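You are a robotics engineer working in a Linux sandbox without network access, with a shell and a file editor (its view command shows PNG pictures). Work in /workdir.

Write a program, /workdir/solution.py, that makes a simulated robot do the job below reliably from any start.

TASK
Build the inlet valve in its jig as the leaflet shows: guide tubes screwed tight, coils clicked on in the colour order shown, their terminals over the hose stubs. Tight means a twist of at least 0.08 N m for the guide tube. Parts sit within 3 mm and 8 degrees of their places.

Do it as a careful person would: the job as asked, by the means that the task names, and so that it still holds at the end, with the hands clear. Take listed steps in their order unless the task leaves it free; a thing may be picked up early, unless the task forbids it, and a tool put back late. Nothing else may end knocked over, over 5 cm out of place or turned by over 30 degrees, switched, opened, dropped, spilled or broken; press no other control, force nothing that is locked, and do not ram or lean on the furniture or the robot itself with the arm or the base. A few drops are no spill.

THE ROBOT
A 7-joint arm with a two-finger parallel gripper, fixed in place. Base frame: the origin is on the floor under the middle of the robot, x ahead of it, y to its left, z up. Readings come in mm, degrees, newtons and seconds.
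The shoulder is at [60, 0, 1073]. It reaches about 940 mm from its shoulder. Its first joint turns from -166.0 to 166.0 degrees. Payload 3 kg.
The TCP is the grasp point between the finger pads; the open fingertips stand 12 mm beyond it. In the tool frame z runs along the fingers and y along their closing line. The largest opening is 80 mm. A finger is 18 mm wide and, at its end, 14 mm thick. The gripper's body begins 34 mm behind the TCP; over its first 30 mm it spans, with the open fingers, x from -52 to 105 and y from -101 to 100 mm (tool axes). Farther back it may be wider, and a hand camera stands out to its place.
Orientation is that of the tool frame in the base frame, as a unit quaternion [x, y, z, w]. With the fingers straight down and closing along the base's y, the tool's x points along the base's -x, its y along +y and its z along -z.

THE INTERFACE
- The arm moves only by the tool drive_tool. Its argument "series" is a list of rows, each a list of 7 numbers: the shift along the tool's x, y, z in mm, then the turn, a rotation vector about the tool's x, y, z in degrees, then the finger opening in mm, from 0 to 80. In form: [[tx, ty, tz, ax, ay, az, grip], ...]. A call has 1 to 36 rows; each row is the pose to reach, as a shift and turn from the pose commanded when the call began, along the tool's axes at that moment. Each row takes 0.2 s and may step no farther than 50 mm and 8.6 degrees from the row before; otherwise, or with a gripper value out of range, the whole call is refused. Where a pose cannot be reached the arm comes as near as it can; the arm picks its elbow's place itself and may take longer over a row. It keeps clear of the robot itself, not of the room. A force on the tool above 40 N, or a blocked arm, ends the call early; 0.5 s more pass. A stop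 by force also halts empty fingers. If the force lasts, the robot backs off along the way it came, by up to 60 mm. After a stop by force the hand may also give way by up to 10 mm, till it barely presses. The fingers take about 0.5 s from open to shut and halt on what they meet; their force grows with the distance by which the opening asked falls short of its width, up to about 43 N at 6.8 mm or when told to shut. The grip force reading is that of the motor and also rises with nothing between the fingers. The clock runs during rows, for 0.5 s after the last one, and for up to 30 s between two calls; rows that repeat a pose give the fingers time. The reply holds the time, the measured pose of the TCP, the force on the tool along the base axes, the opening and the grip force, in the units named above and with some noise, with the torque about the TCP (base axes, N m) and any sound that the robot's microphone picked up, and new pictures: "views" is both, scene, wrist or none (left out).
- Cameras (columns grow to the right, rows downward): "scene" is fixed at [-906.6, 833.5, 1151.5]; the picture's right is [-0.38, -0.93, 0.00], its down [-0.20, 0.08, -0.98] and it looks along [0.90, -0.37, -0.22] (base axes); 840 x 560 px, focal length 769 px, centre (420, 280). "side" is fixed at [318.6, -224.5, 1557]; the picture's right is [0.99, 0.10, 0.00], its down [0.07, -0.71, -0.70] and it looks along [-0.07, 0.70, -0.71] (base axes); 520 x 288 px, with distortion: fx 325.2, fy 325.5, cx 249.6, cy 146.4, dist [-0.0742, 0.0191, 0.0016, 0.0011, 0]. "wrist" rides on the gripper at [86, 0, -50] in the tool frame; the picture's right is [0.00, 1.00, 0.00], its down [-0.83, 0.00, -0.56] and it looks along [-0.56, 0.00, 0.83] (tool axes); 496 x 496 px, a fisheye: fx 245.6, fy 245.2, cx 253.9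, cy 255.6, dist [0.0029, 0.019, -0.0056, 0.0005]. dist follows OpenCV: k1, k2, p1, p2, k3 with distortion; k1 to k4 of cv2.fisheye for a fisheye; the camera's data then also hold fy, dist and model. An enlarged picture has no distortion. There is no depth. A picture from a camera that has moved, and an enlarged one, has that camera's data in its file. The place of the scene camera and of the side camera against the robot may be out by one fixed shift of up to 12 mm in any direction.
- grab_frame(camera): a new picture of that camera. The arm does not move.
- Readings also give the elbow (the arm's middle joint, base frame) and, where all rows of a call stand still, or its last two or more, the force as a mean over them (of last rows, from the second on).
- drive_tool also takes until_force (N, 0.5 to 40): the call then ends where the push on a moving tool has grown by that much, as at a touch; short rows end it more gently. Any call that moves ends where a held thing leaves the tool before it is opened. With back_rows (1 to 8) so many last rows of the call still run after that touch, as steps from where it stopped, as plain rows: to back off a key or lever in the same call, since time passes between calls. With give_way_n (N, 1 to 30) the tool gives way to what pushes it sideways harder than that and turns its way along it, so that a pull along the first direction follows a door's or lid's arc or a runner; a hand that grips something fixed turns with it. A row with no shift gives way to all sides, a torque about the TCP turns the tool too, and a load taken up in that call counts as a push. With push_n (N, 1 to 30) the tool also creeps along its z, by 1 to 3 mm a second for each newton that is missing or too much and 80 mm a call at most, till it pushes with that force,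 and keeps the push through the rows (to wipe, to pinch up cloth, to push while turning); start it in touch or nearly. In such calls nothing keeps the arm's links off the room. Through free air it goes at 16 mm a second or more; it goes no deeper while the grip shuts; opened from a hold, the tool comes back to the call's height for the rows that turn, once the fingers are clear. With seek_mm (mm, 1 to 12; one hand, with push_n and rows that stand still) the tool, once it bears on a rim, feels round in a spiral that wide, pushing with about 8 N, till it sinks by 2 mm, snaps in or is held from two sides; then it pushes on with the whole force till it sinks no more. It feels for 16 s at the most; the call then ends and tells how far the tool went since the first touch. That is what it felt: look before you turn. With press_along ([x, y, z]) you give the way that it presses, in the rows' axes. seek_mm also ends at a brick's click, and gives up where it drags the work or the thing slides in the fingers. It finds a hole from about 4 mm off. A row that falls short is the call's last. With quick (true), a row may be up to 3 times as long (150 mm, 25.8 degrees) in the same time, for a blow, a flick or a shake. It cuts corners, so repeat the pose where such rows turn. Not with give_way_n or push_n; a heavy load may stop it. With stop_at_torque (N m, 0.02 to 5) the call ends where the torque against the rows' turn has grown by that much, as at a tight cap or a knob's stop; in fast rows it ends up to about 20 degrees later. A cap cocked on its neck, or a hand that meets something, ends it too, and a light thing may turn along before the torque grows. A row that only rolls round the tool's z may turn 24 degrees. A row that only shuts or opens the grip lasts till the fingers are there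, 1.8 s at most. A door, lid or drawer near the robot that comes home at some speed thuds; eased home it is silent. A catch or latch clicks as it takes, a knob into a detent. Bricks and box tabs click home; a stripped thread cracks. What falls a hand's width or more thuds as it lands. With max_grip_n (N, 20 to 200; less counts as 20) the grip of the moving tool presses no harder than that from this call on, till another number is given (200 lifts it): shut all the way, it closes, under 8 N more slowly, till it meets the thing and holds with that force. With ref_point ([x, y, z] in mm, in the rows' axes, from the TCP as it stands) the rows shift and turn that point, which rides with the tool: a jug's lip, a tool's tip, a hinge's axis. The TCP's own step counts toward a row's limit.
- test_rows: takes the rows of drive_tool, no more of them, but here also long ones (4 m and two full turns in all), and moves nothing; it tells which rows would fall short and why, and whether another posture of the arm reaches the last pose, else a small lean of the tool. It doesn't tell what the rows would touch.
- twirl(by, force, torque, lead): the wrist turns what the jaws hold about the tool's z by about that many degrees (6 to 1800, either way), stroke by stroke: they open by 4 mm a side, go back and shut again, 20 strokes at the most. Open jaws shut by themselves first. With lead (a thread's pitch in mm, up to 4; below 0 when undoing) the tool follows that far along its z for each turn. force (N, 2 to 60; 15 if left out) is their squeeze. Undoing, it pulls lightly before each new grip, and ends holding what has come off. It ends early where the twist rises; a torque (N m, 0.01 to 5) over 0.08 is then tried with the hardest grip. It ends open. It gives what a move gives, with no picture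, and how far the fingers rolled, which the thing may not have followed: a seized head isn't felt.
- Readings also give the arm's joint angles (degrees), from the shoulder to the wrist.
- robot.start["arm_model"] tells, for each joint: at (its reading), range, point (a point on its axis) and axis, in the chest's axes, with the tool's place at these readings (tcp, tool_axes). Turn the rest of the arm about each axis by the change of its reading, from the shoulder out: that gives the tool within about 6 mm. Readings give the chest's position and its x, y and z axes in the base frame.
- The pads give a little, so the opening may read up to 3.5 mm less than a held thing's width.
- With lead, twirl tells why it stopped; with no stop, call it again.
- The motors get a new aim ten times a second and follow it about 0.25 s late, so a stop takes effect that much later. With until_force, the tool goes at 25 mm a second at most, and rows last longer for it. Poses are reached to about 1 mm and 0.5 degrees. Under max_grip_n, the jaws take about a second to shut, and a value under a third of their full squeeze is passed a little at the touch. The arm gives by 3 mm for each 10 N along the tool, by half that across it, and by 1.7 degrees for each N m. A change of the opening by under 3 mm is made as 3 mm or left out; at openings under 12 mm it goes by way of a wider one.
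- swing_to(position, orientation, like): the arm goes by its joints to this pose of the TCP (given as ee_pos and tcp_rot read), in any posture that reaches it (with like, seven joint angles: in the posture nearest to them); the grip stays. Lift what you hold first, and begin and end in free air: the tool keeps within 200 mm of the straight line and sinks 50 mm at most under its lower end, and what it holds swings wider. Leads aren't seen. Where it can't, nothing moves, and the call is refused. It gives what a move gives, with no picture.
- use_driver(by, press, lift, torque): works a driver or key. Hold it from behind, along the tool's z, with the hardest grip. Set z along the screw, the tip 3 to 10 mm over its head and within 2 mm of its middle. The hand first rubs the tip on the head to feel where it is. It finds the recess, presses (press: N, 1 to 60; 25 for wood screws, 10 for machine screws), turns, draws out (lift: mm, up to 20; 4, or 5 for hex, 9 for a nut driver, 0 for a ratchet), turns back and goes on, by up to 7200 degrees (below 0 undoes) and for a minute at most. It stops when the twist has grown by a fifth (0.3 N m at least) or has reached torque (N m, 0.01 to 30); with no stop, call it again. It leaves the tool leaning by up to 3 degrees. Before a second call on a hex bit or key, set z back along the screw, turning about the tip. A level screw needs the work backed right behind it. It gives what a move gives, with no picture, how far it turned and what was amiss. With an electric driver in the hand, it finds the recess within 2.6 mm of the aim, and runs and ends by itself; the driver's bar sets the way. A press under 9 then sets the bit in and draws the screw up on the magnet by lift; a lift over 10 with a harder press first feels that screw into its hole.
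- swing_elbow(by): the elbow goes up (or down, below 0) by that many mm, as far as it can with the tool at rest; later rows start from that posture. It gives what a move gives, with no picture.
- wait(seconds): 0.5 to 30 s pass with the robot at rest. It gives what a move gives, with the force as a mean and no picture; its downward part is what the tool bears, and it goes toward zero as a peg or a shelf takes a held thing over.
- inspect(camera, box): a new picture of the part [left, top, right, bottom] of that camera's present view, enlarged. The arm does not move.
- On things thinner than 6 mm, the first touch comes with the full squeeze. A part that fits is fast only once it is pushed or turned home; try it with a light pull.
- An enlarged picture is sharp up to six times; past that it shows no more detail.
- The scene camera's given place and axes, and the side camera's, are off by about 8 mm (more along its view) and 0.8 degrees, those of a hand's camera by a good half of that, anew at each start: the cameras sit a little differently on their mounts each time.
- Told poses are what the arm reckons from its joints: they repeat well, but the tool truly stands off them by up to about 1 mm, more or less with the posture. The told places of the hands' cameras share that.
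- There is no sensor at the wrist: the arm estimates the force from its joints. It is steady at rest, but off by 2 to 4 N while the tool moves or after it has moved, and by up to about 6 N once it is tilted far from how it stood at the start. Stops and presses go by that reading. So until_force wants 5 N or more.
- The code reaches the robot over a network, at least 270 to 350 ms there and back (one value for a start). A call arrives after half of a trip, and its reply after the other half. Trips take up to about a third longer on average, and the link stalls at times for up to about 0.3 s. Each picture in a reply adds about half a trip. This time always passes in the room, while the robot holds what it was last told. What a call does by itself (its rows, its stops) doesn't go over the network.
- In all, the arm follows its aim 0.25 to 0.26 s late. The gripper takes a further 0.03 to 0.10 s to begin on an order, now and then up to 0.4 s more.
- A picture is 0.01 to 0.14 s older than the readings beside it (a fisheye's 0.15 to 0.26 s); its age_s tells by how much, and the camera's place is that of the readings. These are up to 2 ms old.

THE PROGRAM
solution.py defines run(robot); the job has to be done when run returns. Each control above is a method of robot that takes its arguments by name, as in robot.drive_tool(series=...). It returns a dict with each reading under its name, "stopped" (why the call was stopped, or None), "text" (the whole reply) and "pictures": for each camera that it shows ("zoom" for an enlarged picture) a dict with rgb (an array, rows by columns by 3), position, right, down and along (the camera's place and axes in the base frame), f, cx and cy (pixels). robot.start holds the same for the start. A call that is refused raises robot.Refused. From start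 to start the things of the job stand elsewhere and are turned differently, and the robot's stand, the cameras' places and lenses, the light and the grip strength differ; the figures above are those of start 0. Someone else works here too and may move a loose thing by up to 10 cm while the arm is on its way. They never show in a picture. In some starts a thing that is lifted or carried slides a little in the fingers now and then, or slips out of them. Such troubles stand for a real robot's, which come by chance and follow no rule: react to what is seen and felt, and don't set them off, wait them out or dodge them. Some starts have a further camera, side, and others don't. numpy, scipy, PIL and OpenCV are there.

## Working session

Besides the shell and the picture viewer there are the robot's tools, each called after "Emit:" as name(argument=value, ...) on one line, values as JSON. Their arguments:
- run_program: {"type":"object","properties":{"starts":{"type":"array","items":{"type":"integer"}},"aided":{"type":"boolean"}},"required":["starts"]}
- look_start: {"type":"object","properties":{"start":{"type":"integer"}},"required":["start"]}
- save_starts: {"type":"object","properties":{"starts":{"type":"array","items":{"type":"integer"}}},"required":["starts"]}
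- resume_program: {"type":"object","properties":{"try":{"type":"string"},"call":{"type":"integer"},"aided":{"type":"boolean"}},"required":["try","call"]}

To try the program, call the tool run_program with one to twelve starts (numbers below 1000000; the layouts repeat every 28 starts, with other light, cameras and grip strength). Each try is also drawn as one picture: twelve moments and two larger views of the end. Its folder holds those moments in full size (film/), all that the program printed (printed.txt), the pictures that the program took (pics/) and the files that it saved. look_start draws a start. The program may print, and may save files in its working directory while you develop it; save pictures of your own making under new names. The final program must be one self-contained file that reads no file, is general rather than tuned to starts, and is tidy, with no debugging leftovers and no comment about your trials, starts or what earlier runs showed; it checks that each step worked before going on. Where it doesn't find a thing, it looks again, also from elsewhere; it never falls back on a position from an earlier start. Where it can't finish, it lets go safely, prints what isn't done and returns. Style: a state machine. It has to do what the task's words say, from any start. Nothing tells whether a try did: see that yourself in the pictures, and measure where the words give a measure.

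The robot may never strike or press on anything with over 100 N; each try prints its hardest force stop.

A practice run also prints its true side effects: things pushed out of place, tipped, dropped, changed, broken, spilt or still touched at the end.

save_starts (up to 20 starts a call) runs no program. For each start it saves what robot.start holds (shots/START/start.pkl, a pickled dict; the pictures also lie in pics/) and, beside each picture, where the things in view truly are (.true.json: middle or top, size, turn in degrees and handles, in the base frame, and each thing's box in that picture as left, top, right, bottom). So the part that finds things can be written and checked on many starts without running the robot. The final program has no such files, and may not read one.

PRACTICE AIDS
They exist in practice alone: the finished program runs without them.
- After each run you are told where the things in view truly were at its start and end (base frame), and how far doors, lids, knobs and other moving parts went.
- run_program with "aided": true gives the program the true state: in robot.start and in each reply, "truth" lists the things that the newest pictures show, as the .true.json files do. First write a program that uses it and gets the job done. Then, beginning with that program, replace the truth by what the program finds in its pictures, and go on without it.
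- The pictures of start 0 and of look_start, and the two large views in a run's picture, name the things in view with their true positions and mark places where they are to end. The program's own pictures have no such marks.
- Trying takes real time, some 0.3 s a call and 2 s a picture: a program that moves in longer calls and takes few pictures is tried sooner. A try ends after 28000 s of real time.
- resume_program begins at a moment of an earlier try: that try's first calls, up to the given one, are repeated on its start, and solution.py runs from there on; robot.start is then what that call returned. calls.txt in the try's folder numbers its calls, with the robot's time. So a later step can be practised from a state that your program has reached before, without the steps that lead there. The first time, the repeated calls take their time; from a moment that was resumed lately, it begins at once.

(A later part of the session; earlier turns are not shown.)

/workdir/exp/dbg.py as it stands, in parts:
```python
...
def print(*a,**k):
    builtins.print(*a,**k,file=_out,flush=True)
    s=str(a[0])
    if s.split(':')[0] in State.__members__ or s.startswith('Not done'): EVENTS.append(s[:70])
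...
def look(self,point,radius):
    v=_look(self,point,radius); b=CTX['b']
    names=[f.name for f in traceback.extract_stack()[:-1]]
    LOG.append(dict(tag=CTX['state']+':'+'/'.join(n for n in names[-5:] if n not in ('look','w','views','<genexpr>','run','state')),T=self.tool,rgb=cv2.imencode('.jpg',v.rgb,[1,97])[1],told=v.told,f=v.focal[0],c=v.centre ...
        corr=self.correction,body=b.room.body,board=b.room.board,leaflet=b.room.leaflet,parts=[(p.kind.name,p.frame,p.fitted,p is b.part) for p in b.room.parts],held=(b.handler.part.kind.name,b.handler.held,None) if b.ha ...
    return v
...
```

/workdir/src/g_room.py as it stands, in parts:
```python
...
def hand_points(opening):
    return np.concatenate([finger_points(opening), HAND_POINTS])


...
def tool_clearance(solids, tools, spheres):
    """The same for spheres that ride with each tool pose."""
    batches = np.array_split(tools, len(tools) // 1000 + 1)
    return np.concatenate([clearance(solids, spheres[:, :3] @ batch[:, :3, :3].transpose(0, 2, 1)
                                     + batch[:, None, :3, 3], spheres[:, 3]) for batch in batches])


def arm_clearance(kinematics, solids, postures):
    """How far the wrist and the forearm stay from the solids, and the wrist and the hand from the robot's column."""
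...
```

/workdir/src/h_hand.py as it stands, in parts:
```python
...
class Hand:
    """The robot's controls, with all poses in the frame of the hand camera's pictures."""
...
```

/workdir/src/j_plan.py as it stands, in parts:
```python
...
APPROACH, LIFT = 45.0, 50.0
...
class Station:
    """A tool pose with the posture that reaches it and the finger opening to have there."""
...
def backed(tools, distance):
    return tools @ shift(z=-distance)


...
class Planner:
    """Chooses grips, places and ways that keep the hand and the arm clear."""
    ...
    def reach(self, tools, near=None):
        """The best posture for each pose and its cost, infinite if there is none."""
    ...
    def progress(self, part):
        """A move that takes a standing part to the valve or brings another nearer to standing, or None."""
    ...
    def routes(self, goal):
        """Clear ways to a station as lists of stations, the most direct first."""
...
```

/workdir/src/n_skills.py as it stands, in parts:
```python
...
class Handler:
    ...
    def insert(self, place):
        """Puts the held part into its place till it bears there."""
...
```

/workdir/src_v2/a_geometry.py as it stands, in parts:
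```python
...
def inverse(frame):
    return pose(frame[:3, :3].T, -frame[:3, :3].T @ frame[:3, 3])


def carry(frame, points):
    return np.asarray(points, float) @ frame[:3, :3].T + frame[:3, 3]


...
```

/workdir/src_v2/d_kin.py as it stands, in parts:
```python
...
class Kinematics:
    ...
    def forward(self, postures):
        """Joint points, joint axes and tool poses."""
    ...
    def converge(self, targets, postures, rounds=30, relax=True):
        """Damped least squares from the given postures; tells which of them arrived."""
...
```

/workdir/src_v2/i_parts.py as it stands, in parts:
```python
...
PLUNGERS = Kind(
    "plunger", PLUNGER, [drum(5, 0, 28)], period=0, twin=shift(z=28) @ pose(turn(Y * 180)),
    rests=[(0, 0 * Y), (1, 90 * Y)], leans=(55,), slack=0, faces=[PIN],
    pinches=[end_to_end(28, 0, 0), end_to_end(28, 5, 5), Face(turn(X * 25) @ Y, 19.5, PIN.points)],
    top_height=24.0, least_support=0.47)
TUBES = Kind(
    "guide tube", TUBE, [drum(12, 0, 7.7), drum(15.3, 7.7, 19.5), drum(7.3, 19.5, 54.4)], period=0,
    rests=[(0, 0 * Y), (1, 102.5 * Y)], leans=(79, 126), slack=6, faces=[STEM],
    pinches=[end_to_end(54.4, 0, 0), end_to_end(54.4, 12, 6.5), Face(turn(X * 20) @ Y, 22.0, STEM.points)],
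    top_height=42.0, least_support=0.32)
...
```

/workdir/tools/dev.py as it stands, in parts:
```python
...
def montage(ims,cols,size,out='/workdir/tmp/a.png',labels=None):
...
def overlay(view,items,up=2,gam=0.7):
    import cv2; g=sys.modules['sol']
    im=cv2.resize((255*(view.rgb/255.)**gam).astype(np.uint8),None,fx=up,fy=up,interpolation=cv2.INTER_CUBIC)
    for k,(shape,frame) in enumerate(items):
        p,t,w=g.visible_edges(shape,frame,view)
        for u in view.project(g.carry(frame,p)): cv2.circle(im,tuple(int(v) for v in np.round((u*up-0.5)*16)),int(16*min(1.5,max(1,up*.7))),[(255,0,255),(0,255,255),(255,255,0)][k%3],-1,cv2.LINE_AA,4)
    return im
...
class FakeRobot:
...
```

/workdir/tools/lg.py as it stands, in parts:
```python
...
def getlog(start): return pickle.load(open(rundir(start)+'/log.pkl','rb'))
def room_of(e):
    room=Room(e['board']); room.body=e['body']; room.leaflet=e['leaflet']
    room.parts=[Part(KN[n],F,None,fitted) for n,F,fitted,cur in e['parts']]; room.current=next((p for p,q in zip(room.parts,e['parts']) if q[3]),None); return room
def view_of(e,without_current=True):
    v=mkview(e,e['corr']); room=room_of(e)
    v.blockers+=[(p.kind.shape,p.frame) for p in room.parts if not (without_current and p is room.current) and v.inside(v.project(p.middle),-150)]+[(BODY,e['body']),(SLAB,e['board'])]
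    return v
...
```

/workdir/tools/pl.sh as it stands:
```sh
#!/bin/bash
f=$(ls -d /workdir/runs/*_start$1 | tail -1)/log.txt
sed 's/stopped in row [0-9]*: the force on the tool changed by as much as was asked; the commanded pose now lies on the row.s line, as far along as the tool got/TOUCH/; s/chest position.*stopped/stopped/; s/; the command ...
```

Emit:
run_program(starts=[62,67,68,69,70,71], aided=true)

```text
start 62: the program ran to its end; ended at 4112 s after 2153 calls; force stops 0; side effects: none; picture: runs/026_start62/film.png
truly, at the start (base frame, mm): diaphragm middle [551.0, 443.0, 764.0], turned -118.0 degrees; plunger middle [477.0, 522.0, 768.0], turned 142.0 degrees; diaphragm middle [490.0, 395.0, 764.0], turned 136.0 degrees; plunger middle [485.0, 557.0, 768.0], turned 92.0 degrees; diaphragm middle [509.0, 628.0, 764.0], turned -40.0 degrees; plunger middle [558.0, 669.0, 754.0], turned 90.0 degrees; inlet strainer middle [546.0, 560.0, 767.0], turned -42.0 degrees; guide tube middle [520.0, 238.0, 767.0], turned 34.0 degrees; red coil middle [670.0, 50.0, 769.0], turned 18.0 degrees; guide tube middle [676.0, 208.0, 767.0], turned 178.0 degrees; blue coil middle [488.0, -28.0, 769.0], turned 1.0 degrees; guide tube middle [510.0, 83.0, 767.0], turned 66.0 degrees; green coil middle [707.0, 127.0, 769.0], turned 126.0 degrees; inlet valve body middle [591.0, 300.0, 778.0], turned -90.0 degrees; inlet valve board middle [600.0, 300.0, 751.0], turned -90.0 degrees
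truly, at the end (base frame, mm): diaphragm middle [600.0, 275.0, 786.0], turned -142.0 degrees; plunger middle [477.0, 522.0, 768.0], turned 142.0 degrees; diaphragm middle [601.0, 325.0, 786.0], turned 124.0 degrees; plunger middle [485.0, 557.0, 768.0], turned 91.0 degrees; diaphragm middle [577.0, 307.0, 770.0], turned 76.0 degrees; plunger middle [558.0, 669.0, 754.0], turned 90.0 degrees; inlet strainer middle [601.0, 376.0, 801.0], turned -90.0 degrees; guide tube middle [490.0, 264.0, 767.0], turned -85.0 degrees; red coil middle [670.0, 50.0, 769.0], turned 18.0 degrees; guide tube middle [676.0, 206.0, 767.0], turned -152.0 degrees; blue coil middle [488.0, -28.0, 769.0], turned 1.0 degrees; guide tube middle [508.0, 84.0, 767.0], turned 98.0 degrees; green coil middle [707.0, 127.0, 769.0], turned 126.0 degrees; inlet valve body middle [592.0, 300.0, 778.0], turned -90.0 degrees; inlet valve board middle [600.0, 300.0, 751.0], turned -90.0 degrees; inlet valve leaflet middle [903.0, 272.0, 873.0], turned -74.0 degrees
truly, parts that move: orange gun brake knob turns from 0 (shut) to 180 (open) degrees: 0 at the start, 0 to 0 on the way, 0 at the end; orange gun hub turns from 0 (shut) to 360 (open) degrees: -0 at the start, -0 to -0 on the way, -0 at the end
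real 2770 cpu 1000 MB 583 pics 674 feels 0 not done 10 ['Not done: diaphragm on seat 3'] 1 ["CHOOSE: the fingers can't get at a diaphragm", "CHOOSE: the fingers can't get at a diaphragm", "CHOOSE: the fingers can't get at a diaphragm", "CHOOSE: the fingers can't get at a diaphragm", "CHOOSE: the fingers can't get at a diaphragm", "CHOOSE: the fingers can't get at a diaphragm"] 13

start 67: the program ran to its end; ended at 14154 s after 8065 calls; force stops 1, the hardest at 40 N; side effects: valve plunger2 on the floor; picture: runs/026_start67/film.png
truly, at the start (base frame, mm): diaphragm middle [532.0, 615.0, 764.0], turned -96.0 degrees; plunger middle [376.0, 582.0, 768.0], turned 162.0 degrees; diaphragm middle [542.0, 716.0, 750.0], turned -32.0 degrees; plunger middle [558.0, 662.0, 768.0], turned 169.0 degrees; diaphragm middle [573.0, 481.0, 764.0], turned 75.0 degrees; plunger middle [448.0, 551.0, 768.0], turned 34.0 degrees; inlet strainer middle [388.0, 283.0, 767.0], turned 171.0 degrees; guide tube middle [353.0, 201.0, 758.0], turned 137.0 degrees; red coil middle [577.0, 220.0, 769.0], turned -47.0 degrees; guide tube middle [617.0, 80.0, 767.0], turned -103.0 degrees; blue coil middle [547.0, -39.0, 756.0], turned -16.0 degrees; guide tube middle [642.0, 146.0, 761.0], turned 4.0 degrees; green coil middle [612.0, 411.0, 769.0], turned 140.0 degrees; inlet valve body middle [491.0, 350.0, 778.0], turned -90.0 degrees; inlet valve board middle [500.0, 350.0, 751.0], turned -90.0 degrees
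truly, at the end (base frame, mm): diaphragm middle [501.0, 326.0, 786.0], turned -68.0 degrees; plunger middle [501.0, 376.0, 802.0], turned 159.0 degrees; diaphragm middle [500.0, 275.0, 786.0], turned -64.0 degrees; plunger middle [501.0, 326.0, 802.0], turned 151.0 degrees; diaphragm middle [500.0, 376.0, 786.0], turned 54.0 degrees; inlet strainer middle [500.0, 425.0, 801.0], turned -90.0 degrees; guide tube middle [353.0, 201.0, 758.0], turned 139.0 degrees; red coil middle [577.0, 220.0, 769.0], turned -47.0 degrees; guide tube middle [617.0, 80.0, 767.0], turned -103.0 degrees; blue coil middle [547.0, -39.0, 756.0], turned -16.0 degrees; guide tube middle [642.0, 145.0, 761.0], turned -4.0 degrees; green coil middle [612.0, 411.0, 769.0], turned 140.0 degrees; inlet valve body middle [491.0, 350.0, 778.0], turned -90.0 degrees; inlet valve board middle [500.0, 350.0, 751.0], turned -90.0 degrees; inlet valve leaflet middle [791.0, 423.0, 873.0], turned -89.0 degrees
truly, parts that move: orange gun brake knob turns from 0 (shut) to 180 (open) degrees: 0 at the start, 0 to 0 on the way, 0 at the end; orange gun hub turns from 0 (shut) to 360 (open) degrees: -0 at the start, -0 to -0 on the way, -0 at the end
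real 7445 cpu 2580 MB 764 pics 2597 feels 0 not done 7 ['Not done: plunger on seat 3'] 2 ["RESTAGE: the plunger isn't where it was", 'SURVEY: no plunger is in sight', "RESTAGE: the plunger isn't where it was", 'RESTAGE: the plunger has shifted to where this grip has no room', "RESTAGE: the plunger isn't where it was", 'SURVEY: no plunger is in sight'] 17

start 68: the program ran to its end; ended at 3213 s after 1701 calls; force stops 0; side effects: none; picture: runs/026_start68/film.png
truly, at the start (base frame, mm): diaphragm middle [423.0, 526.0, 764.0], turned -40.0 degrees; plunger middle [380.0, 485.0, 768.0], turned -114.0 degrees; diaphragm middle [481.0, 530.0, 764.0], turned 115.0 degrees; plunger middle [336.0, 366.0, 768.0], turned 55.0 degrees; diaphragm middle [571.0, 227.0, 764.0], turned 164.0 degrees; plunger middle [595.0, 498.0, 745.0], turned -89.0 degrees; inlet strainer middle [323.0, 252.0, 767.0], turned -106.0 degrees; guide tube middle [464.0, 3.0, 767.0], turned -106.0 degrees; red coil middle [333.0, -87.0, 769.0], turned -164.0 degrees; guide tube middle [425.0, -88.0, 767.0], turned -158.0 degrees; blue coil middle [518.0, 202.0, 769.0], turned 30.0 degrees; guide tube middle [548.0, 80.0, 767.0], turned -163.0 degrees; green coil middle [607.0, -108.0, 755.0], turned 117.0 degrees; inlet valve body middle [441.0, 200.0, 778.0], turned -90.0 degrees; inlet valve board middle [450.0, 200.0, 751.0], turned -90.0 degrees; inlet valve leaflet middle [712.0, 165.0, 873.0], turned -91.0 degrees
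truly, at the end (base frame, mm): diaphragm middle [423.0, 526.0, 764.0], turned -40.0 degrees; plunger middle [380.0, 485.0, 768.0], turned -114.0 degrees; diaphragm middle [481.0, 530.0, 764.0], turned 115.0 degrees; plunger middle [336.0, 366.0, 768.0], turned 55.0 degrees; diaphragm middle [554.0, 280.0, 764.0], turned -176.0 degrees; plunger middle [595.0, 498.0, 745.0], turned -89.0 degrees; inlet strainer middle [479.0, 243.0, 764.0], turned -120.0 degrees; guide tube middle [464.0, 3.0, 767.0], turned -106.0 degrees; red coil middle [333.0, -87.0, 769.0], turned -164.0 degrees; guide tube middle [425.0, -88.0, 767.0], turned -158.0 degrees; blue coil middle [554.0, 160.0, 769.0], turned 69.0 degrees; guide tube middle [548.0, 80.0, 767.0], turned -163.0 degrees; green coil middle [607.0, -108.0, 755.0], turned 117.0 degrees; inlet valve body middle [441.0, 200.0, 778.0], turned -90.0 degrees; inlet valve board middle [450.0, 200.0, 751.0], turned -90.0 degrees; inlet valve leaflet middle [712.0, 165.0, 873.0], turned -91.0 degrees
truly, parts that move: orange gun brake knob turns from 0 (shut) to 180 (open) degrees: 0 at the start, 0 to 0 on the way, 0 at the end; orange gun hub turns from 0 (shut) to 360 (open) degrees: -0 at the start, -0 to -0 on the way, -0 at the end
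real 2094 cpu 630 MB 538 pics 517 feels 0 not done 13 ['Not done: yellow strainer in the inlet'] 1 ["CHOOSE: the fingers can't get at a strainer", "CHOOSE: the fingers can't get at a strainer", "CHOOSE: the fingers can't get at a strainer", "CHOOSE: the fingers can't get at a strainer", "CHOOSE: the fingers can't get at a strainer", "CHOOSE: the fingers can't get at a strainer"] 13

start 69: the program ran to its end; ended at 4102 s after 2136 calls; force stops 0; side effects: none; picture: runs/026_start69/film.png
truly, at the start (base frame, mm): diaphragm middle [197.0, 444.0, 750.0], turned 66.0 degrees; plunger middle [88.0, 564.0, 754.0], turned -136.0 degrees; diaphragm middle [445.0, 531.0, 764.0], turned 116.0 degrees; plunger middle [47.0, 695.0, 768.0], turned 62.0 degrees; diaphragm middle [248.0, 499.0, 764.0], turned -150.0 degrees; plunger middle [70.0, 708.0, 768.0], turned -70.0 degrees; inlet strainer middle [187.0, 706.0, 767.0], turned -178.0 degrees; guide tube middle [295.0, 696.0, 767.0], turned 23.0 degrees; red coil middle [407.0, 293.0, 769.0], turned -39.0 degrees; guide tube middle [319.0, 391.0, 767.0], turned -40.0 degrees; blue coil middle [597.0, 252.0, 756.0], turned 33.0 degrees; guide tube middle [393.0, 622.0, 767.0], turned -38.0 degrees; green coil middle [498.0, 422.0, 769.0], turned -42.0 degrees
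truly, at the end (base frame, mm): diaphragm middle [336.0, 513.0, 786.0], turned 92.0 degrees; plunger middle [371.0, 477.0, 802.0], turned 118.0 degrees; diaphragm middle [300.0, 548.0, 786.0], turned 126.0 degrees; diaphragm middle [371.0, 477.0, 786.0], turned 85.0 degrees; inlet strainer middle [265.0, 583.0, 801.0], turned 135.0 degrees; guide tube middle [336.0, 512.0, 808.0], turned -177.0 degrees; red coil middle [407.0, 293.0, 769.0], turned -39.0 degrees; guide tube middle [310.0, 457.0, 767.0], turned -105.0 degrees; blue coil middle [597.0, 252.0, 756.0], turned 33.0 degrees; guide tube middle [300.0, 548.0, 808.0], turned -164.0 degrees; green coil middle [498.0, 422.0, 769.0], turned -42.0 degrees; inlet valve body middle [312.0, 524.0, 778.0], turned -45.0 degrees; inlet valve board middle [318.0, 530.0, 751.0], turned -45.0 degrees; inlet valve leaflet middle [558.0, 706.0, 873.0], turned -48.0 degrees
truly, parts that move: orange gun brake knob turns from 0 (shut) to 180 (open) degrees: 0 at the start, 0 to 0 on the way, 0 at the end; orange gun hub turns from 0 (shut) to 360 (open) degrees: -0 at the start, -0 to -0 on the way, -0 at the end
real 2555 cpu 709 MB 570 pics 561 feels 1 not done 4 ['Not done: guide tube on seat 3'] 7 ['slid', 'RESTAGE: the arm finds no clear way', 'RESTAGE: the arm finds no clear way', 'RESTAGE: the arm finds no clear way', 'RESTAGE: the arm finds no clear way', 'RESTAGE: the arm finds no clear way'] 26

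start 70: the program ran to its end; ended at 2668 s after 1340 calls; force stops 1, the hardest at 40 N; side effects: none; picture: runs/026_start70/film.png
truly, at the start (base frame, mm): diaphragm middle [584.0, 516.0, 764.0], turned -109.0 degrees; plunger middle [712.0, 429.0, 768.0], turned -14.0 degrees; diaphragm middle [763.0, 105.0, 764.0], turned -9.0 degrees; plunger middle [611.0, 460.0, 768.0], turned 149.0 degrees; diaphragm middle [745.0, 336.0, 764.0], turned 117.0 degrees; plunger middle [580.0, 332.0, 768.0], turned -79.0 degrees; inlet strainer middle [764.0, 516.0, 767.0], turned 35.0 degrees; guide tube middle [837.0, -137.0, 753.0], turned -111.0 degrees; red coil middle [610.0, -94.0, 769.0], turned 82.0 degrees; guide tube middle [596.0, -169.0, 753.0], turned 174.0 degrees; blue coil middle [707.0, 171.0, 769.0], turned 1.0 degrees; guide tube middle [722.0, -134.0, 767.0], turned 155.0 degrees; green coil middle [765.0, 183.0, 769.0], turned -135.0 degrees; inlet valve body middle [641.0, 200.0, 778.0], turned -90.0 degrees; inlet valve board middle [650.0, 200.0, 751.0], turned -90.0 degrees
truly, at the end (base frame, mm): diaphragm middle [650.0, 175.0, 786.0], turned -159.0 degrees; diaphragm middle [650.0, 125.0, 786.0], turned -23.0 degrees; diaphragm middle [650.0, 225.0, 786.0], turned 144.0 degrees; inlet strainer middle [650.0, 275.0, 801.0], turned 91.0 degrees; guide tube middle [650.0, 175.0, 808.0], turned 136.0 degrees; red coil middle [642.0, 225.0, 816.0], turned -90.0 degrees; guide tube middle [650.0, 125.0, 808.0], turned -88.0 degrees; blue coil middle [642.0, 175.0, 816.0], turned -90.0 degrees; guide tube middle [650.0, 225.0, 808.0], turned -44.0 degrees; green coil middle [642.0, 125.0, 816.0], turned -90.0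 degrees; inlet valve body middle [641.0, 200.0, 778.0], turned -90.0 degrees; inlet valve board middle [650.0, 200.0, 751.0], turned -90.0 degrees; inlet valve leaflet middle [944.0, 185.0, 873.0], turned -95.0 degrees
truly, parts that move: orange gun brake knob turns from 0 (shut) to 180 (open) degrees: 0 at the start, 0 to 0 on the way, 0 at the end; orange gun hub turns from 0 (shut) to 360 (open) degrees: -0 at the start, -0 to -0 on the way, -0 at the end
real 1623 cpu 315 MB 523 pics 289 feels 0 not done 0 [] 6 [] 12

start 71: the program ran to its end; ended at 3253 s after 1717 calls; force stops 1, the hardest at 40 N; side effects: none; picture: runs/026_start71/film.png
truly, at the start (base frame, mm): diaphragm middle [591.0, 133.0, 764.0], turned -16.0 degrees; plunger middle [449.0, 545.0, 768.0], turned 37.0 degrees; diaphragm middle [382.0, 379.0, 764.0], turned 154.0 degrees; plunger middle [376.0, 549.0, 768.0], turned -173.0 degrees; diaphragm middle [590.0, 394.0, 764.0], turned 152.0 degrees; plunger middle [593.0, 433.0, 768.0], turned -130.0 degrees; inlet strainer middle [393.0, 513.0, 767.0], turned 95.0 degrees; guide tube middle [671.0, -72.0, 753.0], turned 111.0 degrees; red coil middle [531.0, 19.0, 769.0], turned -79.0 degrees; guide tube middle [520.0, -80.0, 767.0], turned 10.0 degrees; blue coil middle [411.0, -57.0, 769.0], turned -113.0 degrees; guide tube middle [608.0, 278.0, 767.0], turned -49.0 degrees; green coil middle [327.0, 261.0, 756.0], turned -69.0 degrees; inlet valve body middle [491.0, 250.0, 778.0], turned -90.0 degrees; inlet valve board middle [500.0, 250.0, 751.0], turned -90.0 degrees
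truly, at the end (base frame, mm): diaphragm middle [444.0, 201.0, 764.0], turned 119.0 degrees; plunger middle [449.0, 545.0, 768.0], turned 37.0 degrees; diaphragm middle [477.0, 202.0, 765.0], turned 149.0 degrees; plunger middle [376.0, 549.0, 768.0], turned -173.0 degrees; diaphragm middle [501.0, 275.0, 786.0], turned 147.0 degrees; plunger middle [593.0, 433.0, 768.0], turned -130.0 degrees; inlet strainer middle [501.0, 325.0, 801.0], turned 90.0 degrees; guide tube middle [671.0, -72.0, 753.0], turned 111.0 degrees; red coil middle [531.0, 19.0, 769.0], turned -79.0 degrees; guide tube middle [520.0, -80.0, 767.0], turned 10.0 degrees; blue coil middle [411.0, -57.0, 769.0], turned -113.0 degrees; guide tube middle [608.0, 278.0, 767.0], turned -49.0 degrees; green coil middle [327.0, 261.0, 756.0], turned -69.0 degrees; inlet valve body middle [492.0, 250.0, 778.0], turned -90.0 degrees; inlet valve board middle [500.0, 250.0, 751.0], turned -90.0 degrees; inlet valve leaflet middle [788.0, 339.0, 873.0], turned -94.0 degrees
truly, parts that move: orange gun brake knob turns from 0 (shut) to 180 (open) degrees: 0 at the start, 0 to 0 on the way, 0 at the end; orange gun hub turns from 0 (shut) to 360 (open) degrees: -0 at the start, -0 to -0 on the way, -0 at the end; orange gun tape guide turns from 0 (shut) to 38 (open) degrees: -0.2 at the start, -0.2 to -0.2 on the way, -0.2 at the end; first clear tape length turns from 0 (shut) to 140 (open) degrees: -0 at the start, -0 to -0 on the way, -0 at the end
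real 2282 cpu 743 MB 554 pics 515 feels 0 not done 11 ['Not done: diaphragm on seat 2'] 3 ["CHOOSE: the fingers can't get at a diaphragm", 'RESTAGE: the fingers met something on the way to the diaphragm', 'RESTAGE: the fingers met something on the way to the diaphragm', 'RESTAGE: the fingers met something on the way to the diaphragm', 'RESTAGE: the fingers met something on the way to the diaphragm', 'RESTAGE: the fingers met something on the way to the diaphragm'] 17
```

```bash
cd /workdir; sed -n 100,106p tmp/mon.txt; for s in 62 67 68 69 70 71; do echo "== $s"; tools/pl.sh $s | awk '/DROP/{print; n=0; next} /truth/{print; next} /locate.*True/{ if(n<1 && seen){print; n++} } /DROP/{seen=1} /truth/{seen=1}' | cut -c1-170; done
```

```text
03:37:30
Mem:            3987        2802         942          13         512        1184
  RSS %CPU CMD
== 62
   DROP diaphragm on seat 3 at [ 27.3 -23.3  89.7]
     truth [('diaphragm', [25.0, 1.0, 32.0]), ('diaphragm', [-25.0, 2.0, 32.0]), ('diaphragm', [-7.0, -22.0, 16.0])]
     truth [('guide tube', [39.0, -107.0, 12.0]), ('guide tube', [94.0, 77.0, 13.0]), ('guide tube', [216.0, -90.0, 13.0])]
== 67
   DROP yellow strainer in the inlet at [-77.3  -2.8 105.3]
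     truth [('inlet strainer', [-172.0, -63.0, 10.0])]
     truth [('inlet strainer', [-80.0, -108.0, 13.0])]
   DROP plunger on seat 1 at [-18.2 -35.1  96.8]
     truth [('plunger', [34.0, -65.0, 5.0])]
== 68
   DROP yellow strainer in the inlet at [-97.8  24.5 105.2]
     truth [('inlet strainer', [-43.0, 30.0, 10.0])]
     truth [('blue coil', [40.0, 105.0, 15.0])]
     truth [('diaphragm', [-80.0, 105.0, 10.0])]
== 69
   DROP diaphragm on seat 1 at [-37.2   4.2  89.2]
     truth [('diaphragm', [90.0, 91.0, 10.0]), ('diaphragm', [-52.0, 72.0, 10.0])]
   DROP diaphragm on seat 2 at [62.2 26.7 89.4]
     truth [('diaphragm', [56.0, 26.0, 14.0]), ('diaphragm', [-25.0, 1.0, 32.0]), ('diaphragm', [-52.0, 72.0, 10.0])]
     truth [('diaphragm', [81.0, 105.0, 10.0]), ('diaphragm', [-25.0, 1.0, 32.0]), ('diaphragm', [-52.0, 72.0, 10.0])]
   DROP diaphragm on seat 3 at [137.4  16.6  90.8]
     truth [('diaphragm', [26.0, 1.0, 32.0]), ('diaphragm', [-25.0, 1.0, 32.0]), ('diaphragm', [151.0, 18.0, 10.0])]
   DROP plunger on seat 2 at [-0.3 28.  97.6]
     truth [('plunger', [-7.0, 72.0, 5.0]), ('plunger', [-24.0, 2.0, 48.0])]
     truth [('plunger', [-80.0, -107.0, 14.0]), ('plunger', [-24.0, 2.0, 48.0])]
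   DROP plunger on seat 3 at [81.9 15.7 98.1]
     truth [('plunger', [75.0, 51.0, 5.0]), ('plunger', [26.0, 1.0, 48.0]), ('plunger', [-24.0, 2.0, 48.0])]
     truth [('plunger', [120.0, 105.0, 5.0]), ('plunger', [26.0, 1.0, 48.0]), ('plunger', [-24.0, 2.0, 48.0])]
     truth [('plunger', [7.0, -101.0, 5.0]), ('plunger', [26.0, 1.0, 48.0]), ('plunger', [-24.0, 2.0, 48.0])]
     truth [('plunger', [-239.0, -108.0, 14.0]), ('plunger', [26.0, 1.0, 48.0]), ('plunger', [-24.0, 2.0, 48.0])]
   DROP guide tube on seat 2 at [ 70.6 -14.5 137.6]
     truth [('guide tube', [-134.0, 103.0, 13.0]), ('guide tube', [174.0, -86.0, 13.0]), ('guide tube', [-24.0, 1.0, 54.0])]
     truth [('guide tube', [-160.0, -110.0, 27.0]), ('guide tube', [174.0, -86.0, 13.0]), ('guide tube', [-24.0, 1.0, 54.0])]
   DROP guide tube on seat 3 at [ 53.8  -0.9 136.5]
== 70
   DROP diaphragm on seat 1 at [-67.  -27.7  89.2]
     truth [('diaphragm', [-77.0, -35.0, 12.0]), ('diaphragm', [-137.0, 96.0, 10.0])]
   DROP diaphragm on seat 2 at [49.1 17.3 88.6]
     truth [('diaphragm', [63.0, 29.0, 11.0]), ('diaphragm', [-77.0, -35.0, 12.0]), ('diaphragm', [-27.0, 1.0, 32.0])]
     truth [('diaphragm', [158.0, 105.0, 10.0]), ('diaphragm', [-77.0, -35.0, 12.0]), ('diaphragm', [-27.0, 1.0, 32.0])]
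   DROP plunger on seat 2 at [42.1 32.  97.7]
     truth [('plunger', [48.0, 44.0, 14.0]), ('plunger', [-27.0, 2.0, 48.0])]
   DROP plunger on seat 3 at [ 86.2 -18.9  97. ]
     truth [('plunger', [91.0, -27.0, 21.0]), ('plunger', [24.0, 1.0, 48.0]), ('plunger', [-27.0, 2.0, 48.0])]
   DROP blue coil on seat 2 at [ 13.8  16.  141.1]
     truth [('red coil', [-26.0, -7.0, 62.0]), ('blue coil', [30.0, 34.0, 18.0]), ('green coil', [16.0, 116.0, 15.0])]
     truth [('red coil', [-26.0, -7.0, 62.0]), ('blue coil', [199.0, 67.0, 15.0]), ('green coil', [16.0, 116.0, 15.0])]
     truth [('red coil', [-26.0, -7.0, 62.0]), ('green coil', [16.0, 116.0, 15.0])]
     truth [('red coil', [-26.0, -7.0, 62.0]), ('green coil', [16.0, 116.0, 15.0])]
   DROP green coil on seat 3 at [ 77.    3.9 141.1]
     truth [('red coil', [-26.0, -7.0, 62.0]), ('blue coil', [24.0, -7.0, 62.0]), ('green coil', [60.0, 91.0, 16.0])]
     truth [('red coil', [-26.0, -7.0, 62.0]), ('blue coil', [24.0, -7.0, 62.0]), ('green coil', [-82.0, -108.0, 22.0])]
     truth [('red coil', [-26.0, -7.0, 62.0]), ('blue coil', [24.0, -7.0, 62.0]), ('green coil', [-81.0, -108.0, 15.0])]
== 71
   DROP yellow strainer in the inlet at [-57.6  13.8 105.6]
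     truth [('inlet strainer', [-44.0, 50.0, 10.0])]
     truth [('inlet strainer', [-201.0, -114.0, 14.0])]
   DROP diaphragm on seat 1 at [-22.4 -26.   88.7]
     truth [('diaphragm', [56.0, -47.0, 10.0]), ('diaphragm', [-129.0, -117.0, 10.0]), ('diaphragm', [-143.0, 91.0, 10.0])]
   DROP diaphragm on seat 2 at [ 37.2 -10.5  89.9]
     truth [('diaphragm', [49.0, -56.0, 10.0]), ('diaphragm', [48.0, -24.0, 12.0]), ('diaphragm', [-24.0, 1.0, 32.0])]
```

```bash
cd /workdir && W=170 tools/pl.sh 67 | sed -n '/DROP plunger on seat 1/,$p' | grep -v "False" | head -48; echo ======; W=170 tools/pl.sh 69 | sed -n '/DROP guide tube on seat 3/,$p' | grep -v "False" | head -30
```

```text
   DROP plunger on seat 1 at [-18.2 -35.1  96.8]
INSERT: the part slipped out of the fingers
[798] RECOVER  (real 443)
     truth [('plunger', [34.0, -65.0, 5.0])]
[811] SURVEY  (real 450)
  sweep 1 [-22.36 -14.87   0.  ] () [('plunger', None, 1)]
   locate  plunger [ 36.2 -63.5   5. ] -> True [ 35.4 -65.9   5. ] tilt 90 sup [0.71] #121
[853] GRASP plunger [-231.9 -123.2   14. ] tilt 0 lean 0 w 10 (real 491)
   refit 2 [-0.12  0.21 -0.52] 0.0 [0.62 0.95] #123
   body [ 0.18 -0.13 -0.09] -0.03 0.57 2 #125
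   in hand -0.4 0.1 sup 0.86 open 9.2 #126
   inserted [-0.35  0.41 -0.25] F [-0.1, 1.1, 4.1]
[895] PRESS  (real 508)
      [898] stop: TOUCH | heard None F [0.9 0.3 4.5] at [-26.3   0.7  57.7] open 9.2 {}
   pressed 12 [-25.59   0.43  33.76] []
   body [0.05 0.13 0.2 ] -0.01 0.56 2 #128
   misfit [0.9 0.8] [-0.6   0.65  0.03] [ 0.6 -0.5  4.9] 2 sup 0.75 credit 0.75
Done: plunger on seat 1
[912] RESTAGE plunger [ 35.4 -65.9   5. ] tilt 90 lean 24 w 10 to tilt 0 (real 519)
      [925] stop: None | heard thud, thud F [1.6 0.9 2.5] at [ 59.2 -77.6  57.4] open 24.2 {}
   refit 2 [ 2.7  -3.87 -0.62] 19.2 [0.15 0.06] #130
RESTAGE: the plunger isn't where it was
[931] RECOVER  (real 525)
[945] SURVEY  (real 531)
  sweep 1 [ 35.38 -65.87   0.  ] () [('plunger', None, 1)]
  sweep 3 [-80.  -5.   0.] (True,) [('plunger', None, 1)]
  sweep 10 [-344.  -92.    0.] () [('plunger', None, 1)]
   locate  plunger [281.8 107.9   4.3] -> True [273.3 105.9   9. ] tilt 76 sup [0.67, 0.68] #182
  sweep 3 [-80.  -5.   0.] (True,) [('plunger', None, 1)]
  sweep 2 [-270.    0.    0.] (True,) [('plunger', None, 1)]
  sweep 8 [  0. -10.   0.] () [('plunger', None, 1)]
  sweep 7 [240. -10.   0.] () [('plunger', None, 1)]
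  sweep 7 [120. 230.   0.] () [('plunger', None, 1)]
  sweep 7 [-360.  -10.    0.] () [('plunger', None, 1)]
  sweep 7 [480. 110.   0.] () [('plunger', None, 1)]
[2187] RESTAGE plunger [-311.9   58.3   14. ] tilt 0 lean 12 w 10 to tilt 0 (real 1362)
   refit 2 [ 0.03  0.12 -0.26] 0.0 [0.91 0.9 ] #358
   in hand 0.1 0.2 sup 0.62 open 9.2 #359
      [2224] stop: TOUCH | heard None F [ 1.  -0.7  2.6] at [-278.9 -108.2   24.6] open 9.2 {}
   locate  plunger [-279.9 -107.9   14. ] -> True [-279.7 -107.9   14. ] tilt 0 sup [0.66] #361
[2236] GRASP plunger [-279.7 -107.9   14. ] tilt 0 lean 0 w 10 (real 1381)
   refit 2 [-0.1  -0.04 -0.51] 0.0 [0.87 0.87] #363
   body [-0.23 -0.07 -0.3 ] 0.05 0.58 2 #365
   in hand -0.4 -0.7 sup 0.86 open 9.2 #366
   inserted [-0.28  0.1  -0.13] F [-1.0, -1.8, 4.4]
[2277] PRESS  (real 1396)
      [2280] stop: TOUCH | heard None F [ 1.3 -1.2  3.1] at [24.   0.7 57.6] open 9.2 {}
   pressed 12 [24.14  0.65 33.97] []
======
   DROP guide tube on seat 3 at [ 53.8  -0.9 136.5]
INSERT: the part slipped out of the fingers
[2427] RECOVER  (real 1481)
[2438] SURVEY  (real 1490)
  sweep 1 [75.49 -0.26  0.  ] () [('guide tube', None, 1)]
   locate  guide tube [ 46.4 -57.9  12.3] -> True [ 46.1 -58.   12.6] tilt 103 sup [0.55] #284
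[2484] RESTAGE guide tube [ 46.1 -58.   12.6] tilt 103 lean 31 w 15 to tilt 0 (real 1539)
RESTAGE: the arm finds no clear way
[2490] RECOVER  (real 1541)
   locate  guide tube [ 46.1 -58.   12.6] -> True [ 46.2 -58.2  12.6] tilt 102 sup [0.6] #286
[2505] RESTAGE guide tube [ 46.2 -58.2  12.6] tilt 102 lean 31 w 15 to tilt 0 (real 1555)
RESTAGE: the arm finds no clear way
[2510] RECOVER  (real 1558)
[2514] FIND_BOARD  (real 1559)
[2526] SURVEY  (real 1564)
  sweep 1 [75.67  0.7   0.  ] () [('coil', 'red', 1), ('coil', 'blue', 1), ('coil', 'green', 1)]
   locate green coil [204.5  51.6  14.6] -> True [204.6  51.6  15.5] tilt 0 sup [0.52] #294
  sweep 3 [-80.  -5.   0.] (True,) [('coil', 'red', 1), ('coil', 'blue', 1)]
  sweep 10 [-344.  -92.    0.] () [('coil', 'red', 1), ('coil', 'blue', 1)]
   locate red coil [ 231.3 -103.5   14.9] -> True [ 231.1 -103.5   15.5] tilt 0 sup [0.57, 0.56] #326
   locate blue coil [394.2   1.    1.9] -> True [394.4   0.8   2.5] tilt 90 sup [0.59] #328
[2714] RESTAGE guide tube [ 46.4 -57.2  12.2] tilt 102 lean 31 w 15 to tilt 0 (real 1654)
RESTAGE: the arm finds no clear way
[2720] RECOVER  (real 1656)
   locate  guide tube [ 46.4 -57.2  12.2] -> True [ 46.6 -57.1  12.6] tilt 102 sup [0.61] #330
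[2736] RESTAGE guide tube [ 46.6 -57.1  12.6] tilt 102 lean 30 w 15 to tilt 0 (real 1665)
RESTAGE: the arm finds no clear way
[2740] RECOVER  (real 1666)
   locate  guide tube [ 46.6 -57.1  12.6] -> True [ 46.7 -57.4  12.6] tilt 102 sup [0.58] #332
[2752] RESTAGE guide tube [ 46.7 -57.4  12.6] tilt 102 lean 30 w 15 to tilt 0 (real 1677)
```

```bash
cd /workdir && export OMP_NUM_THREADS=1 OPENBLAS_NUM_THREADS=1 && for s in 62 68 71; do echo == $s; W=150 tools/pl.sh $s | tac | sed '/DROP/q' | tac | grep -v "False" | grep -v "^\[.*RECOVER" | head -22; done
```

```text
== 62
   DROP diaphragm on seat 3 at [ 27.3 -23.3  89.7]
INSERT: the part slipped out of the fingers
     truth [('diaphragm', [25.0, 1.0, 32.0]), ('diaphragm', [-25.0, 2.0, 32.0]), ('diaphragm', [-7.0, -22.0, 16.0])]
[550] SURVEY  (real 313)
  sweep 1 [ 46.03 -14.24   0.  ] () [('diaphragm', None, 1)]
   locate  diaphragm [ -8.4 -21.8  13.3] -> True [ -7.  -22.5  16.2] tilt 107 sup [0.78] #91
[590] RESTAGE guide tube [ 62.5 -79.6  12.6] tilt 102 lean 0 w 15 to tilt 102 (real 348)
   refit 2 [-1.46  1.86  0.1 ] 1.9 [0.65 0.64] #93
   in hand -0.6 -0.7 sup 0.63 open 14.1 #94
      [632] stop: TOUCH | heard None F [ 1.7 -1.6  2.1] at [  41.6 -114.2   20.5] open 14.1 {}
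     truth [('guide tube', [39.0, -107.0, 12.0]), ('guide tube', [94.0, 77.0, 13.0]), ('guide tube', [216.0, -90.0, 13.0])]
   locate  guide tube [  40.  -108.2   12.6] -> True [  39.  -108.1   12.6] tilt 102 sup [0.51] #96
CHOOSE: the fingers can't get at a diaphragm
   locate  diaphragm [ -7.  -22.5  16.2] -> True [ -6.8 -22.9  16.3] tilt 107 sup [0.75] #98
CHOOSE: the fingers can't get at a diaphragm
   locate  diaphragm [ -6.8 -22.9  16.3] -> True [ -7.  -22.7  16.4] tilt 107 sup [0.76] #100
CHOOSE: the fingers can't get at a diaphragm
[679] FIND_BOARD  (real 397)
[690] SURVEY  (real 401)
  sweep 1 [ 46.18 -14.25   0.  ] () [('coil', 'red', 1), ('coil', 'blue', 1), ('coil', 'green', 1), ('guide tube', None, 2), ('diaphragm', None, 1), (
   locate  diaphragm [ 20.4 -85.5   9.2] -> True [ 32.6 -92.9  15.9] tilt 106 sup [0.6] #119
  sweep 3 [-80.  -5.   0.] (True,) [('coil', 'red', 1), ('coil', 'blue', 1), ('coil', 'green', 1), ('guide tube', None, 2), ('diaphragm', None, 1), ('
== 68
   DROP yellow strainer in the inlet at [-97.8  24.5 105.2]
INSERT: the part slipped out of the fingers
     truth [('inlet strainer', [-43.0, 30.0, 10.0])]
[383] SURVEY  (real 233)
  sweep 1 [-74.98  -0.02   0.  ] () [('strainer', 'yellow', 1)]
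   locate yellow strainer [-43.1  29.2  10. ] -> True [-43.3  29.3  10. ] tilt 89 sup [0.8, 0.76] #73
[417] RESTAGE coil [-2.  67.8 15.5] tilt 0 lean 0 w 33 to tilt 0 (real 256)
   refit 2 [ 0.16  0.47 -0.03] 0.3 [0.68 0.65] #75
   in hand -0.3 -0.9 sup 0.63 open 32.0 #76
      [456] stop: TOUCH | heard None F [-1.7  0.4  2.3] at [36.7 99.8 29. ] open 32.0 {}
     truth [('blue coil', [40.0, 105.0, 15.0])]
   locate blue coil [ 40.1 103.7  15.5] -> True [ 39.8 103.9  15.5] tilt 0 sup [0.66] #78
[469] RESTAGE diaphragm [-27.1 121.2   9.5] tilt 0 lean 0 w 15 to tilt 0 (real 281)
   refit 2 [-0.13 -0.63  0.55] 0.0 [0.85 0.79] #80
   in hand 0.1 -0.3 sup 0.79 open 14.0 #81
      [502] stop: TOUCH | heard None F [-1.  -0.2  2.2] at [-79.8 104.3  19.8] open 14.0 {}
     truth [('diaphragm', [-80.0, 105.0, 10.0])]
   locate  diaphragm [-79.8 104.4   9.5] -> True [-79.7 104.3   9.5] tilt 0 sup [0.73] #83
CHOOSE: the fingers can't get at a strainer
   locate yellow strainer [-43.3  29.3  10. ] -> True [-43.1  28.8   9.9] tilt 89 sup [0.6, 0.63] #86
CHOOSE: the fingers can't get at a strainer
   locate yellow strainer [-43.1  28.8   9.9] -> True [-43.3  29.4  10.6] tilt 89 sup [0.77, 0.72] #89
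== 71
   DROP diaphragm on seat 2 at [ 37.2 -10.5  89.9]
INSERT: the part slipped out of the fingers
     truth [('diaphragm', [49.0, -56.0, 10.0]), ('diaphragm', [48.0, -24.0, 12.0]), ('diaphragm', [-24.0, 1.0, 32.0])]
[704] SURVEY  (real 390)
  sweep 1 [24.95  0.29  0.  ] () [('diaphragm', None, 1)]
   locate  diaphragm [ 49.2 -55.5  10.7] -> True [ 48.9 -55.5   9.7] tilt 106 sup [0.57] #110
CHOOSE: the fingers can't get at a diaphragm
   locate  diaphragm [ 56.  -47.2   9.7] -> True [ 49.  -55.5   9.7] tilt 106 sup [0.63] #112
[758] RESTAGE diaphragm [ 48.9 -55.5   9.7] tilt 106 lean 22 w 15 to tilt 32 (real 434)
   refit 1 [-0.17  0.37  0.  ] 0.9 [0.76] #113
      [768] stop: TOUCH | heard None F [-1.7 -0.6  3.6] at [ 35.8 -40.5  36.5] open 20.9 {}
RESTAGE: the fingers met something on the way to the diaphragm
   locate  diaphragm [ 48.6 -55.6   9.7] -> True [ 48.5 -55.9   9.7] tilt 106 sup [0.75] #115
[779] RESTAGE diaphragm [ 49.  -55.5   9.7] tilt 106 lean 22 w 15 to tilt 32 (real 444)
   refit 1 [0.38 0.32 0.  ] 0.7 [0.79] #116
      [789] stop: TOUCH | heard None F [-2.   1.1  3.3] at [ 36.  -40.8  36. ] open 20.7 {}
RESTAGE: the fingers met something on the way to the diaphragm
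[791] FIND_BOARD  (real 448)
[805] SURVEY  (real 454)
  sweep 1 [25.38 -0.07  0.  ] () [('coil', 'red', 1), ('coil', 'blue', 1), ('coil', 'green', 1), ('guide tube', None, 3), ('plunger', None, 3)]
   locate  guide tube [-27.8 107.6  13.2] -> True [-26.9 108.4  12.6] tilt 102 sup [0.57] #127
   locate  guide tube [-20.6 109.6  28.1] -> True [-26.9 108.3  12.6] tilt 102 sup [0.48] #129
```

```bash
cd /workdir && export OMP_NUM_THREADS=1 OPENBLAS_NUM_THREADS=1 && cat >> tools/lg.py <<'E'
def planner_at(start,n):
    e=getlog(start)[n-1]; room=room_of(e); hand=Hand(FakeRobot(start%28)); pl=Planner(hand,room)
    hand.tool=hand.aim=e['T']; hand.correction=e['corr']; hand.posture=e.get('posture',None)
    if hand.posture is None:
        hand.posture=np.array(start_(start%28)['joint angles']); hand.posture=pl.reach(e['T'][None])[0][0]
    return e,room,hand,pl
from dev import start as start_
E
sed -i "s/corr=self.correction,/corr=self.correction,posture=self.posture,/" exp/dbg.py
grep -n "swing_to\|refus" runs/026_start69/calls.txt | awk '$2>2480 && $2<2492' | head; python3 - <<'E'
import sys; sys.path.insert(0,'/workdir/tools')
from lg import *
e,room,hand,pl=planner_at(69,286); part=room.current
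mv=pl.progress(part); Bi=inverse(room.board)
print(Bi@mv.station.tool, mv.station.posture, hand.posture, mv.station.opening)
hand.opening=hand.grip=mv.station.opening
T=backed(mv.station.tool,APPROACH)
goal = Station(T, pl.kinematics.converge(T[None], mv.station.posture[None], 12, relax=False)[0][0])
print(goal.posture)
f=Planner.swing_is_clear
def sic(self,start,end):
    postures = np.linspace(start, end, int(np.abs(end - start).max() / 2.5) + 3)
    tools = self.kinematics.forward(postures)[2]
    solids, spheres = self.room.solids(), np.concatenate([hand_points(self.hand.opening), self.load])
    a,b=tool_clearance(solids, tools, spheres), arm_clearance(self.kinematics, solids, postures)
    r=f(self,start,end); print(r,carry(Bi,tools[[0,-1],:3,3]).round(0).tolist(),a[::len(a)//8+1].round(0),a[-1].round(1),b.min().round(0)); return r
Planner.swing_is_clear=sic
print(len(list(pl.routes(goal))))
E
W=150 tools/pl.sh 69 | grep -c "swing refused"; grep -h "truth\|INSERT: the part" runs/026_start*/log.txt | grep -c slipped; grep -c DROP runs/026_start*/log.txt | tr '\n' ' '
```

```text
1242:1242 2482.9 s swing_to
[[ -0.47  -0.84   0.28  36.04]
 [ -0.72   0.55   0.42 -73.33]
 [ -0.51   0.    -0.86  18.1 ]
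 [  0.     0.     0.     1.  ]] [121.55  45.49 -41.19 138.98  39.27  -3.07  40.33] [  58.12   15.54    0.38  130.76    2.39   34.71 -124.87] 28.6
[134.12  42.17 -51.13 143.44  39.47   2.23  41.75]
False [[67.0, -42.0, 119.0], [24.0, -92.0, 57.0]] [35. 25.  3.  1. -4. -7. -1. 19.] 34.2 60.0
True [[67.0, -42.0, 119.0], [72.0, -60.0, 179.0]] [35. 46. 58. 60. 60. 60.] 60.0 60.0
False [[72.0, -60.0, 179.0], [24.0, -92.0, 57.0]] [60. 56. 44. 13. 12.  7.  5. 21.] 34.2 60.0
False [[67.0, -42.0, 119.0], [30.0, -109.0, 117.0]] [35. 33. 10. 17. 25. 32. 50. 60.] 60.0 60.0
True [[67.0, -42.0, 119.0], [45.0, -67.0, 160.0]] [35. 39. 44. 49. 55. 60. 60. 60.] 60.0 60.0
False [[45.0, -67.0, 160.0], [24.0, -92.0, 57.0]] [60. 57. 44. 26. 14. 11. 25.] 34.2 60.0
True [[67.0, -42.0, 119.0], [72.0, -60.0, 179.0]] [35. 46. 58. 60. 60. 60.] 60.0 60.0
False [[72.0, -60.0, 179.0], [30.0, -109.0, 117.0]] [60. 60. 47. 38. 42. 40. 53. 60.] 60.0 60.0
True [[67.0, -42.0, 119.0], [72.0, -60.0, 179.0]] [35. 46. 58. 60. 60. 60.] 60.0 60.0
True [[72.0, -60.0, 179.0], [45.0, -67.0, 160.0]] [60. 60. 60. 60. 60. 60. 60. 60.] 60.0 60.0
False [[45.0, -67.0, 160.0], [30.0, -109.0, 117.0]] [60. 60. 58. 52. 44. 45. 58. 60.] 60.0 60.0
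True [[67.0, -42.0, 119.0], [77.0, -80.0, 249.0]] [35. 60. 60. 60. 60.] 60.0 60.0
False [[77.0, -80.0, 249.0], [24.0, -92.0, 57.0]] [60. 60. 60. 47. 40. 22. 12. 23.] 34.2 60.0
True [[67.0, -42.0, 119.0], [45.0, -67.0, 230.0]] [35. 47. 60. 60. 60. 60. 60. 60.] 60.0 60.0
False [[45.0, -67.0, 230.0], [24.0, -92.0, 57.0]] [60. 60. 60. 53. 31. 18. 28.] 34.2 60.0
0
11
20
runs/026_start62/log.txt:1 runs/026_start67/log.txt:2 runs/026_start68/log.txt:1 runs/026_start69/log.txt:7 runs/026_start70/log.txt:6 runs/026_start71/log.txt:3 
```

```bash
cd /workdir && export OMP_NUM_THREADS=1 OPENBLAS_NUM_THREADS=1 && python3 - <<'E'
import sys; sys.path.insert(0,'/workdir/tools')
from lg import *
ims=[]
L=getlog(67); e=L[181]; room=room_of(e); Bi=inverse(room.board)
print([(p.kind.name,carry(Bi,p.middle).round(0).tolist()) for p in room.parts if p.kind in (TUBES,PLUNGERS)])
for n in (180,181,182): ims.append(overlay(view_of(L[n-1]),[(p.kind.shape,p.frame) for p in room.parts if p.kind is TUBES],up=1,gam=0.6))
for st,n in ((62,91),(62,98),(68,72),(68,73),(71,112)):
    ims.append(overlay(view_of(getlog(st)[n-1]),[],up=1,gam=0.6))
montage(ims,4,420)
E
W=150 tools/pl.sh 67 | sed -n '/Done: plunger on seat 2/,$p' | grep -v False | head -20
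```

```text
[('guide tube', [204.0, 142.0, 6.0]), ('guide tube', [271.0, 117.0, 13.0]), ('guide tube', [149.0, -148.0, 3.0]), ('plunger', [-312.0, 58.0, 14.0]), ('plunger', [-26.0, 1.0, 48.0])]
Done: plunger on seat 2
[2294] SURVEY  (real 1404)
  sweep 10 [-344.  -92.    0.] () [('plunger', None, 1)]
  sweep 3 [-80.  -5.   0.] (True,) [('plunger', None, 1)]
  sweep 2 [-270.    0.    0.] (True,) [('plunger', None, 1)]
  sweep 8 [  0. -10.   0.] () [('plunger', None, 1)]
  sweep 7 [ 120. -130.    0.] () [('plunger', None, 1)]
  sweep 7 [-240.  110.    0.] () [('plunger', None, 1)]
  sweep 7 [-360.  110.    0.] () [('plunger', None, 1)]
  sweep 7 [480. -10.   0.] () [('plunger', None, 1)]
SURVEY: no plunger is in sight
[3429] RECOVER  (real 2102)
[3433] FIND_BOARD  (real 2103)
[3444] SURVEY  (real 2108)
  sweep 10 [-344.  -92.    0.] () [('coil', 'red', 1), ('coil', 'blue', 1), ('coil', 'green', 1), ('guide tube', None, 3), ('plunger', None, 1)]
   locate red coil [130.4  76.8  15.2] -> True [130.   76.9  15.5] tilt 0 sup [0.5] #601
   locate blue coil [389.2  48.2   3.3] -> True [389.7  47.8   2.5] tilt 90 sup [0.57] #603
   locate green coil [-60.5 112.2  14.5] -> True [-60.2 111.6  15.5] tilt 0 sup [0.55, 0.5] #606
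   locate  guide tube [205.5 141.6   6.3] -> True [205.7 142.3   6.5] tilt 127 sup [0.5, 0.49] #609
   locate  guide tube [270.  117.2  12.5] -> True [270.9 117.4  12.6] tilt 102 sup [0.56] #611
```

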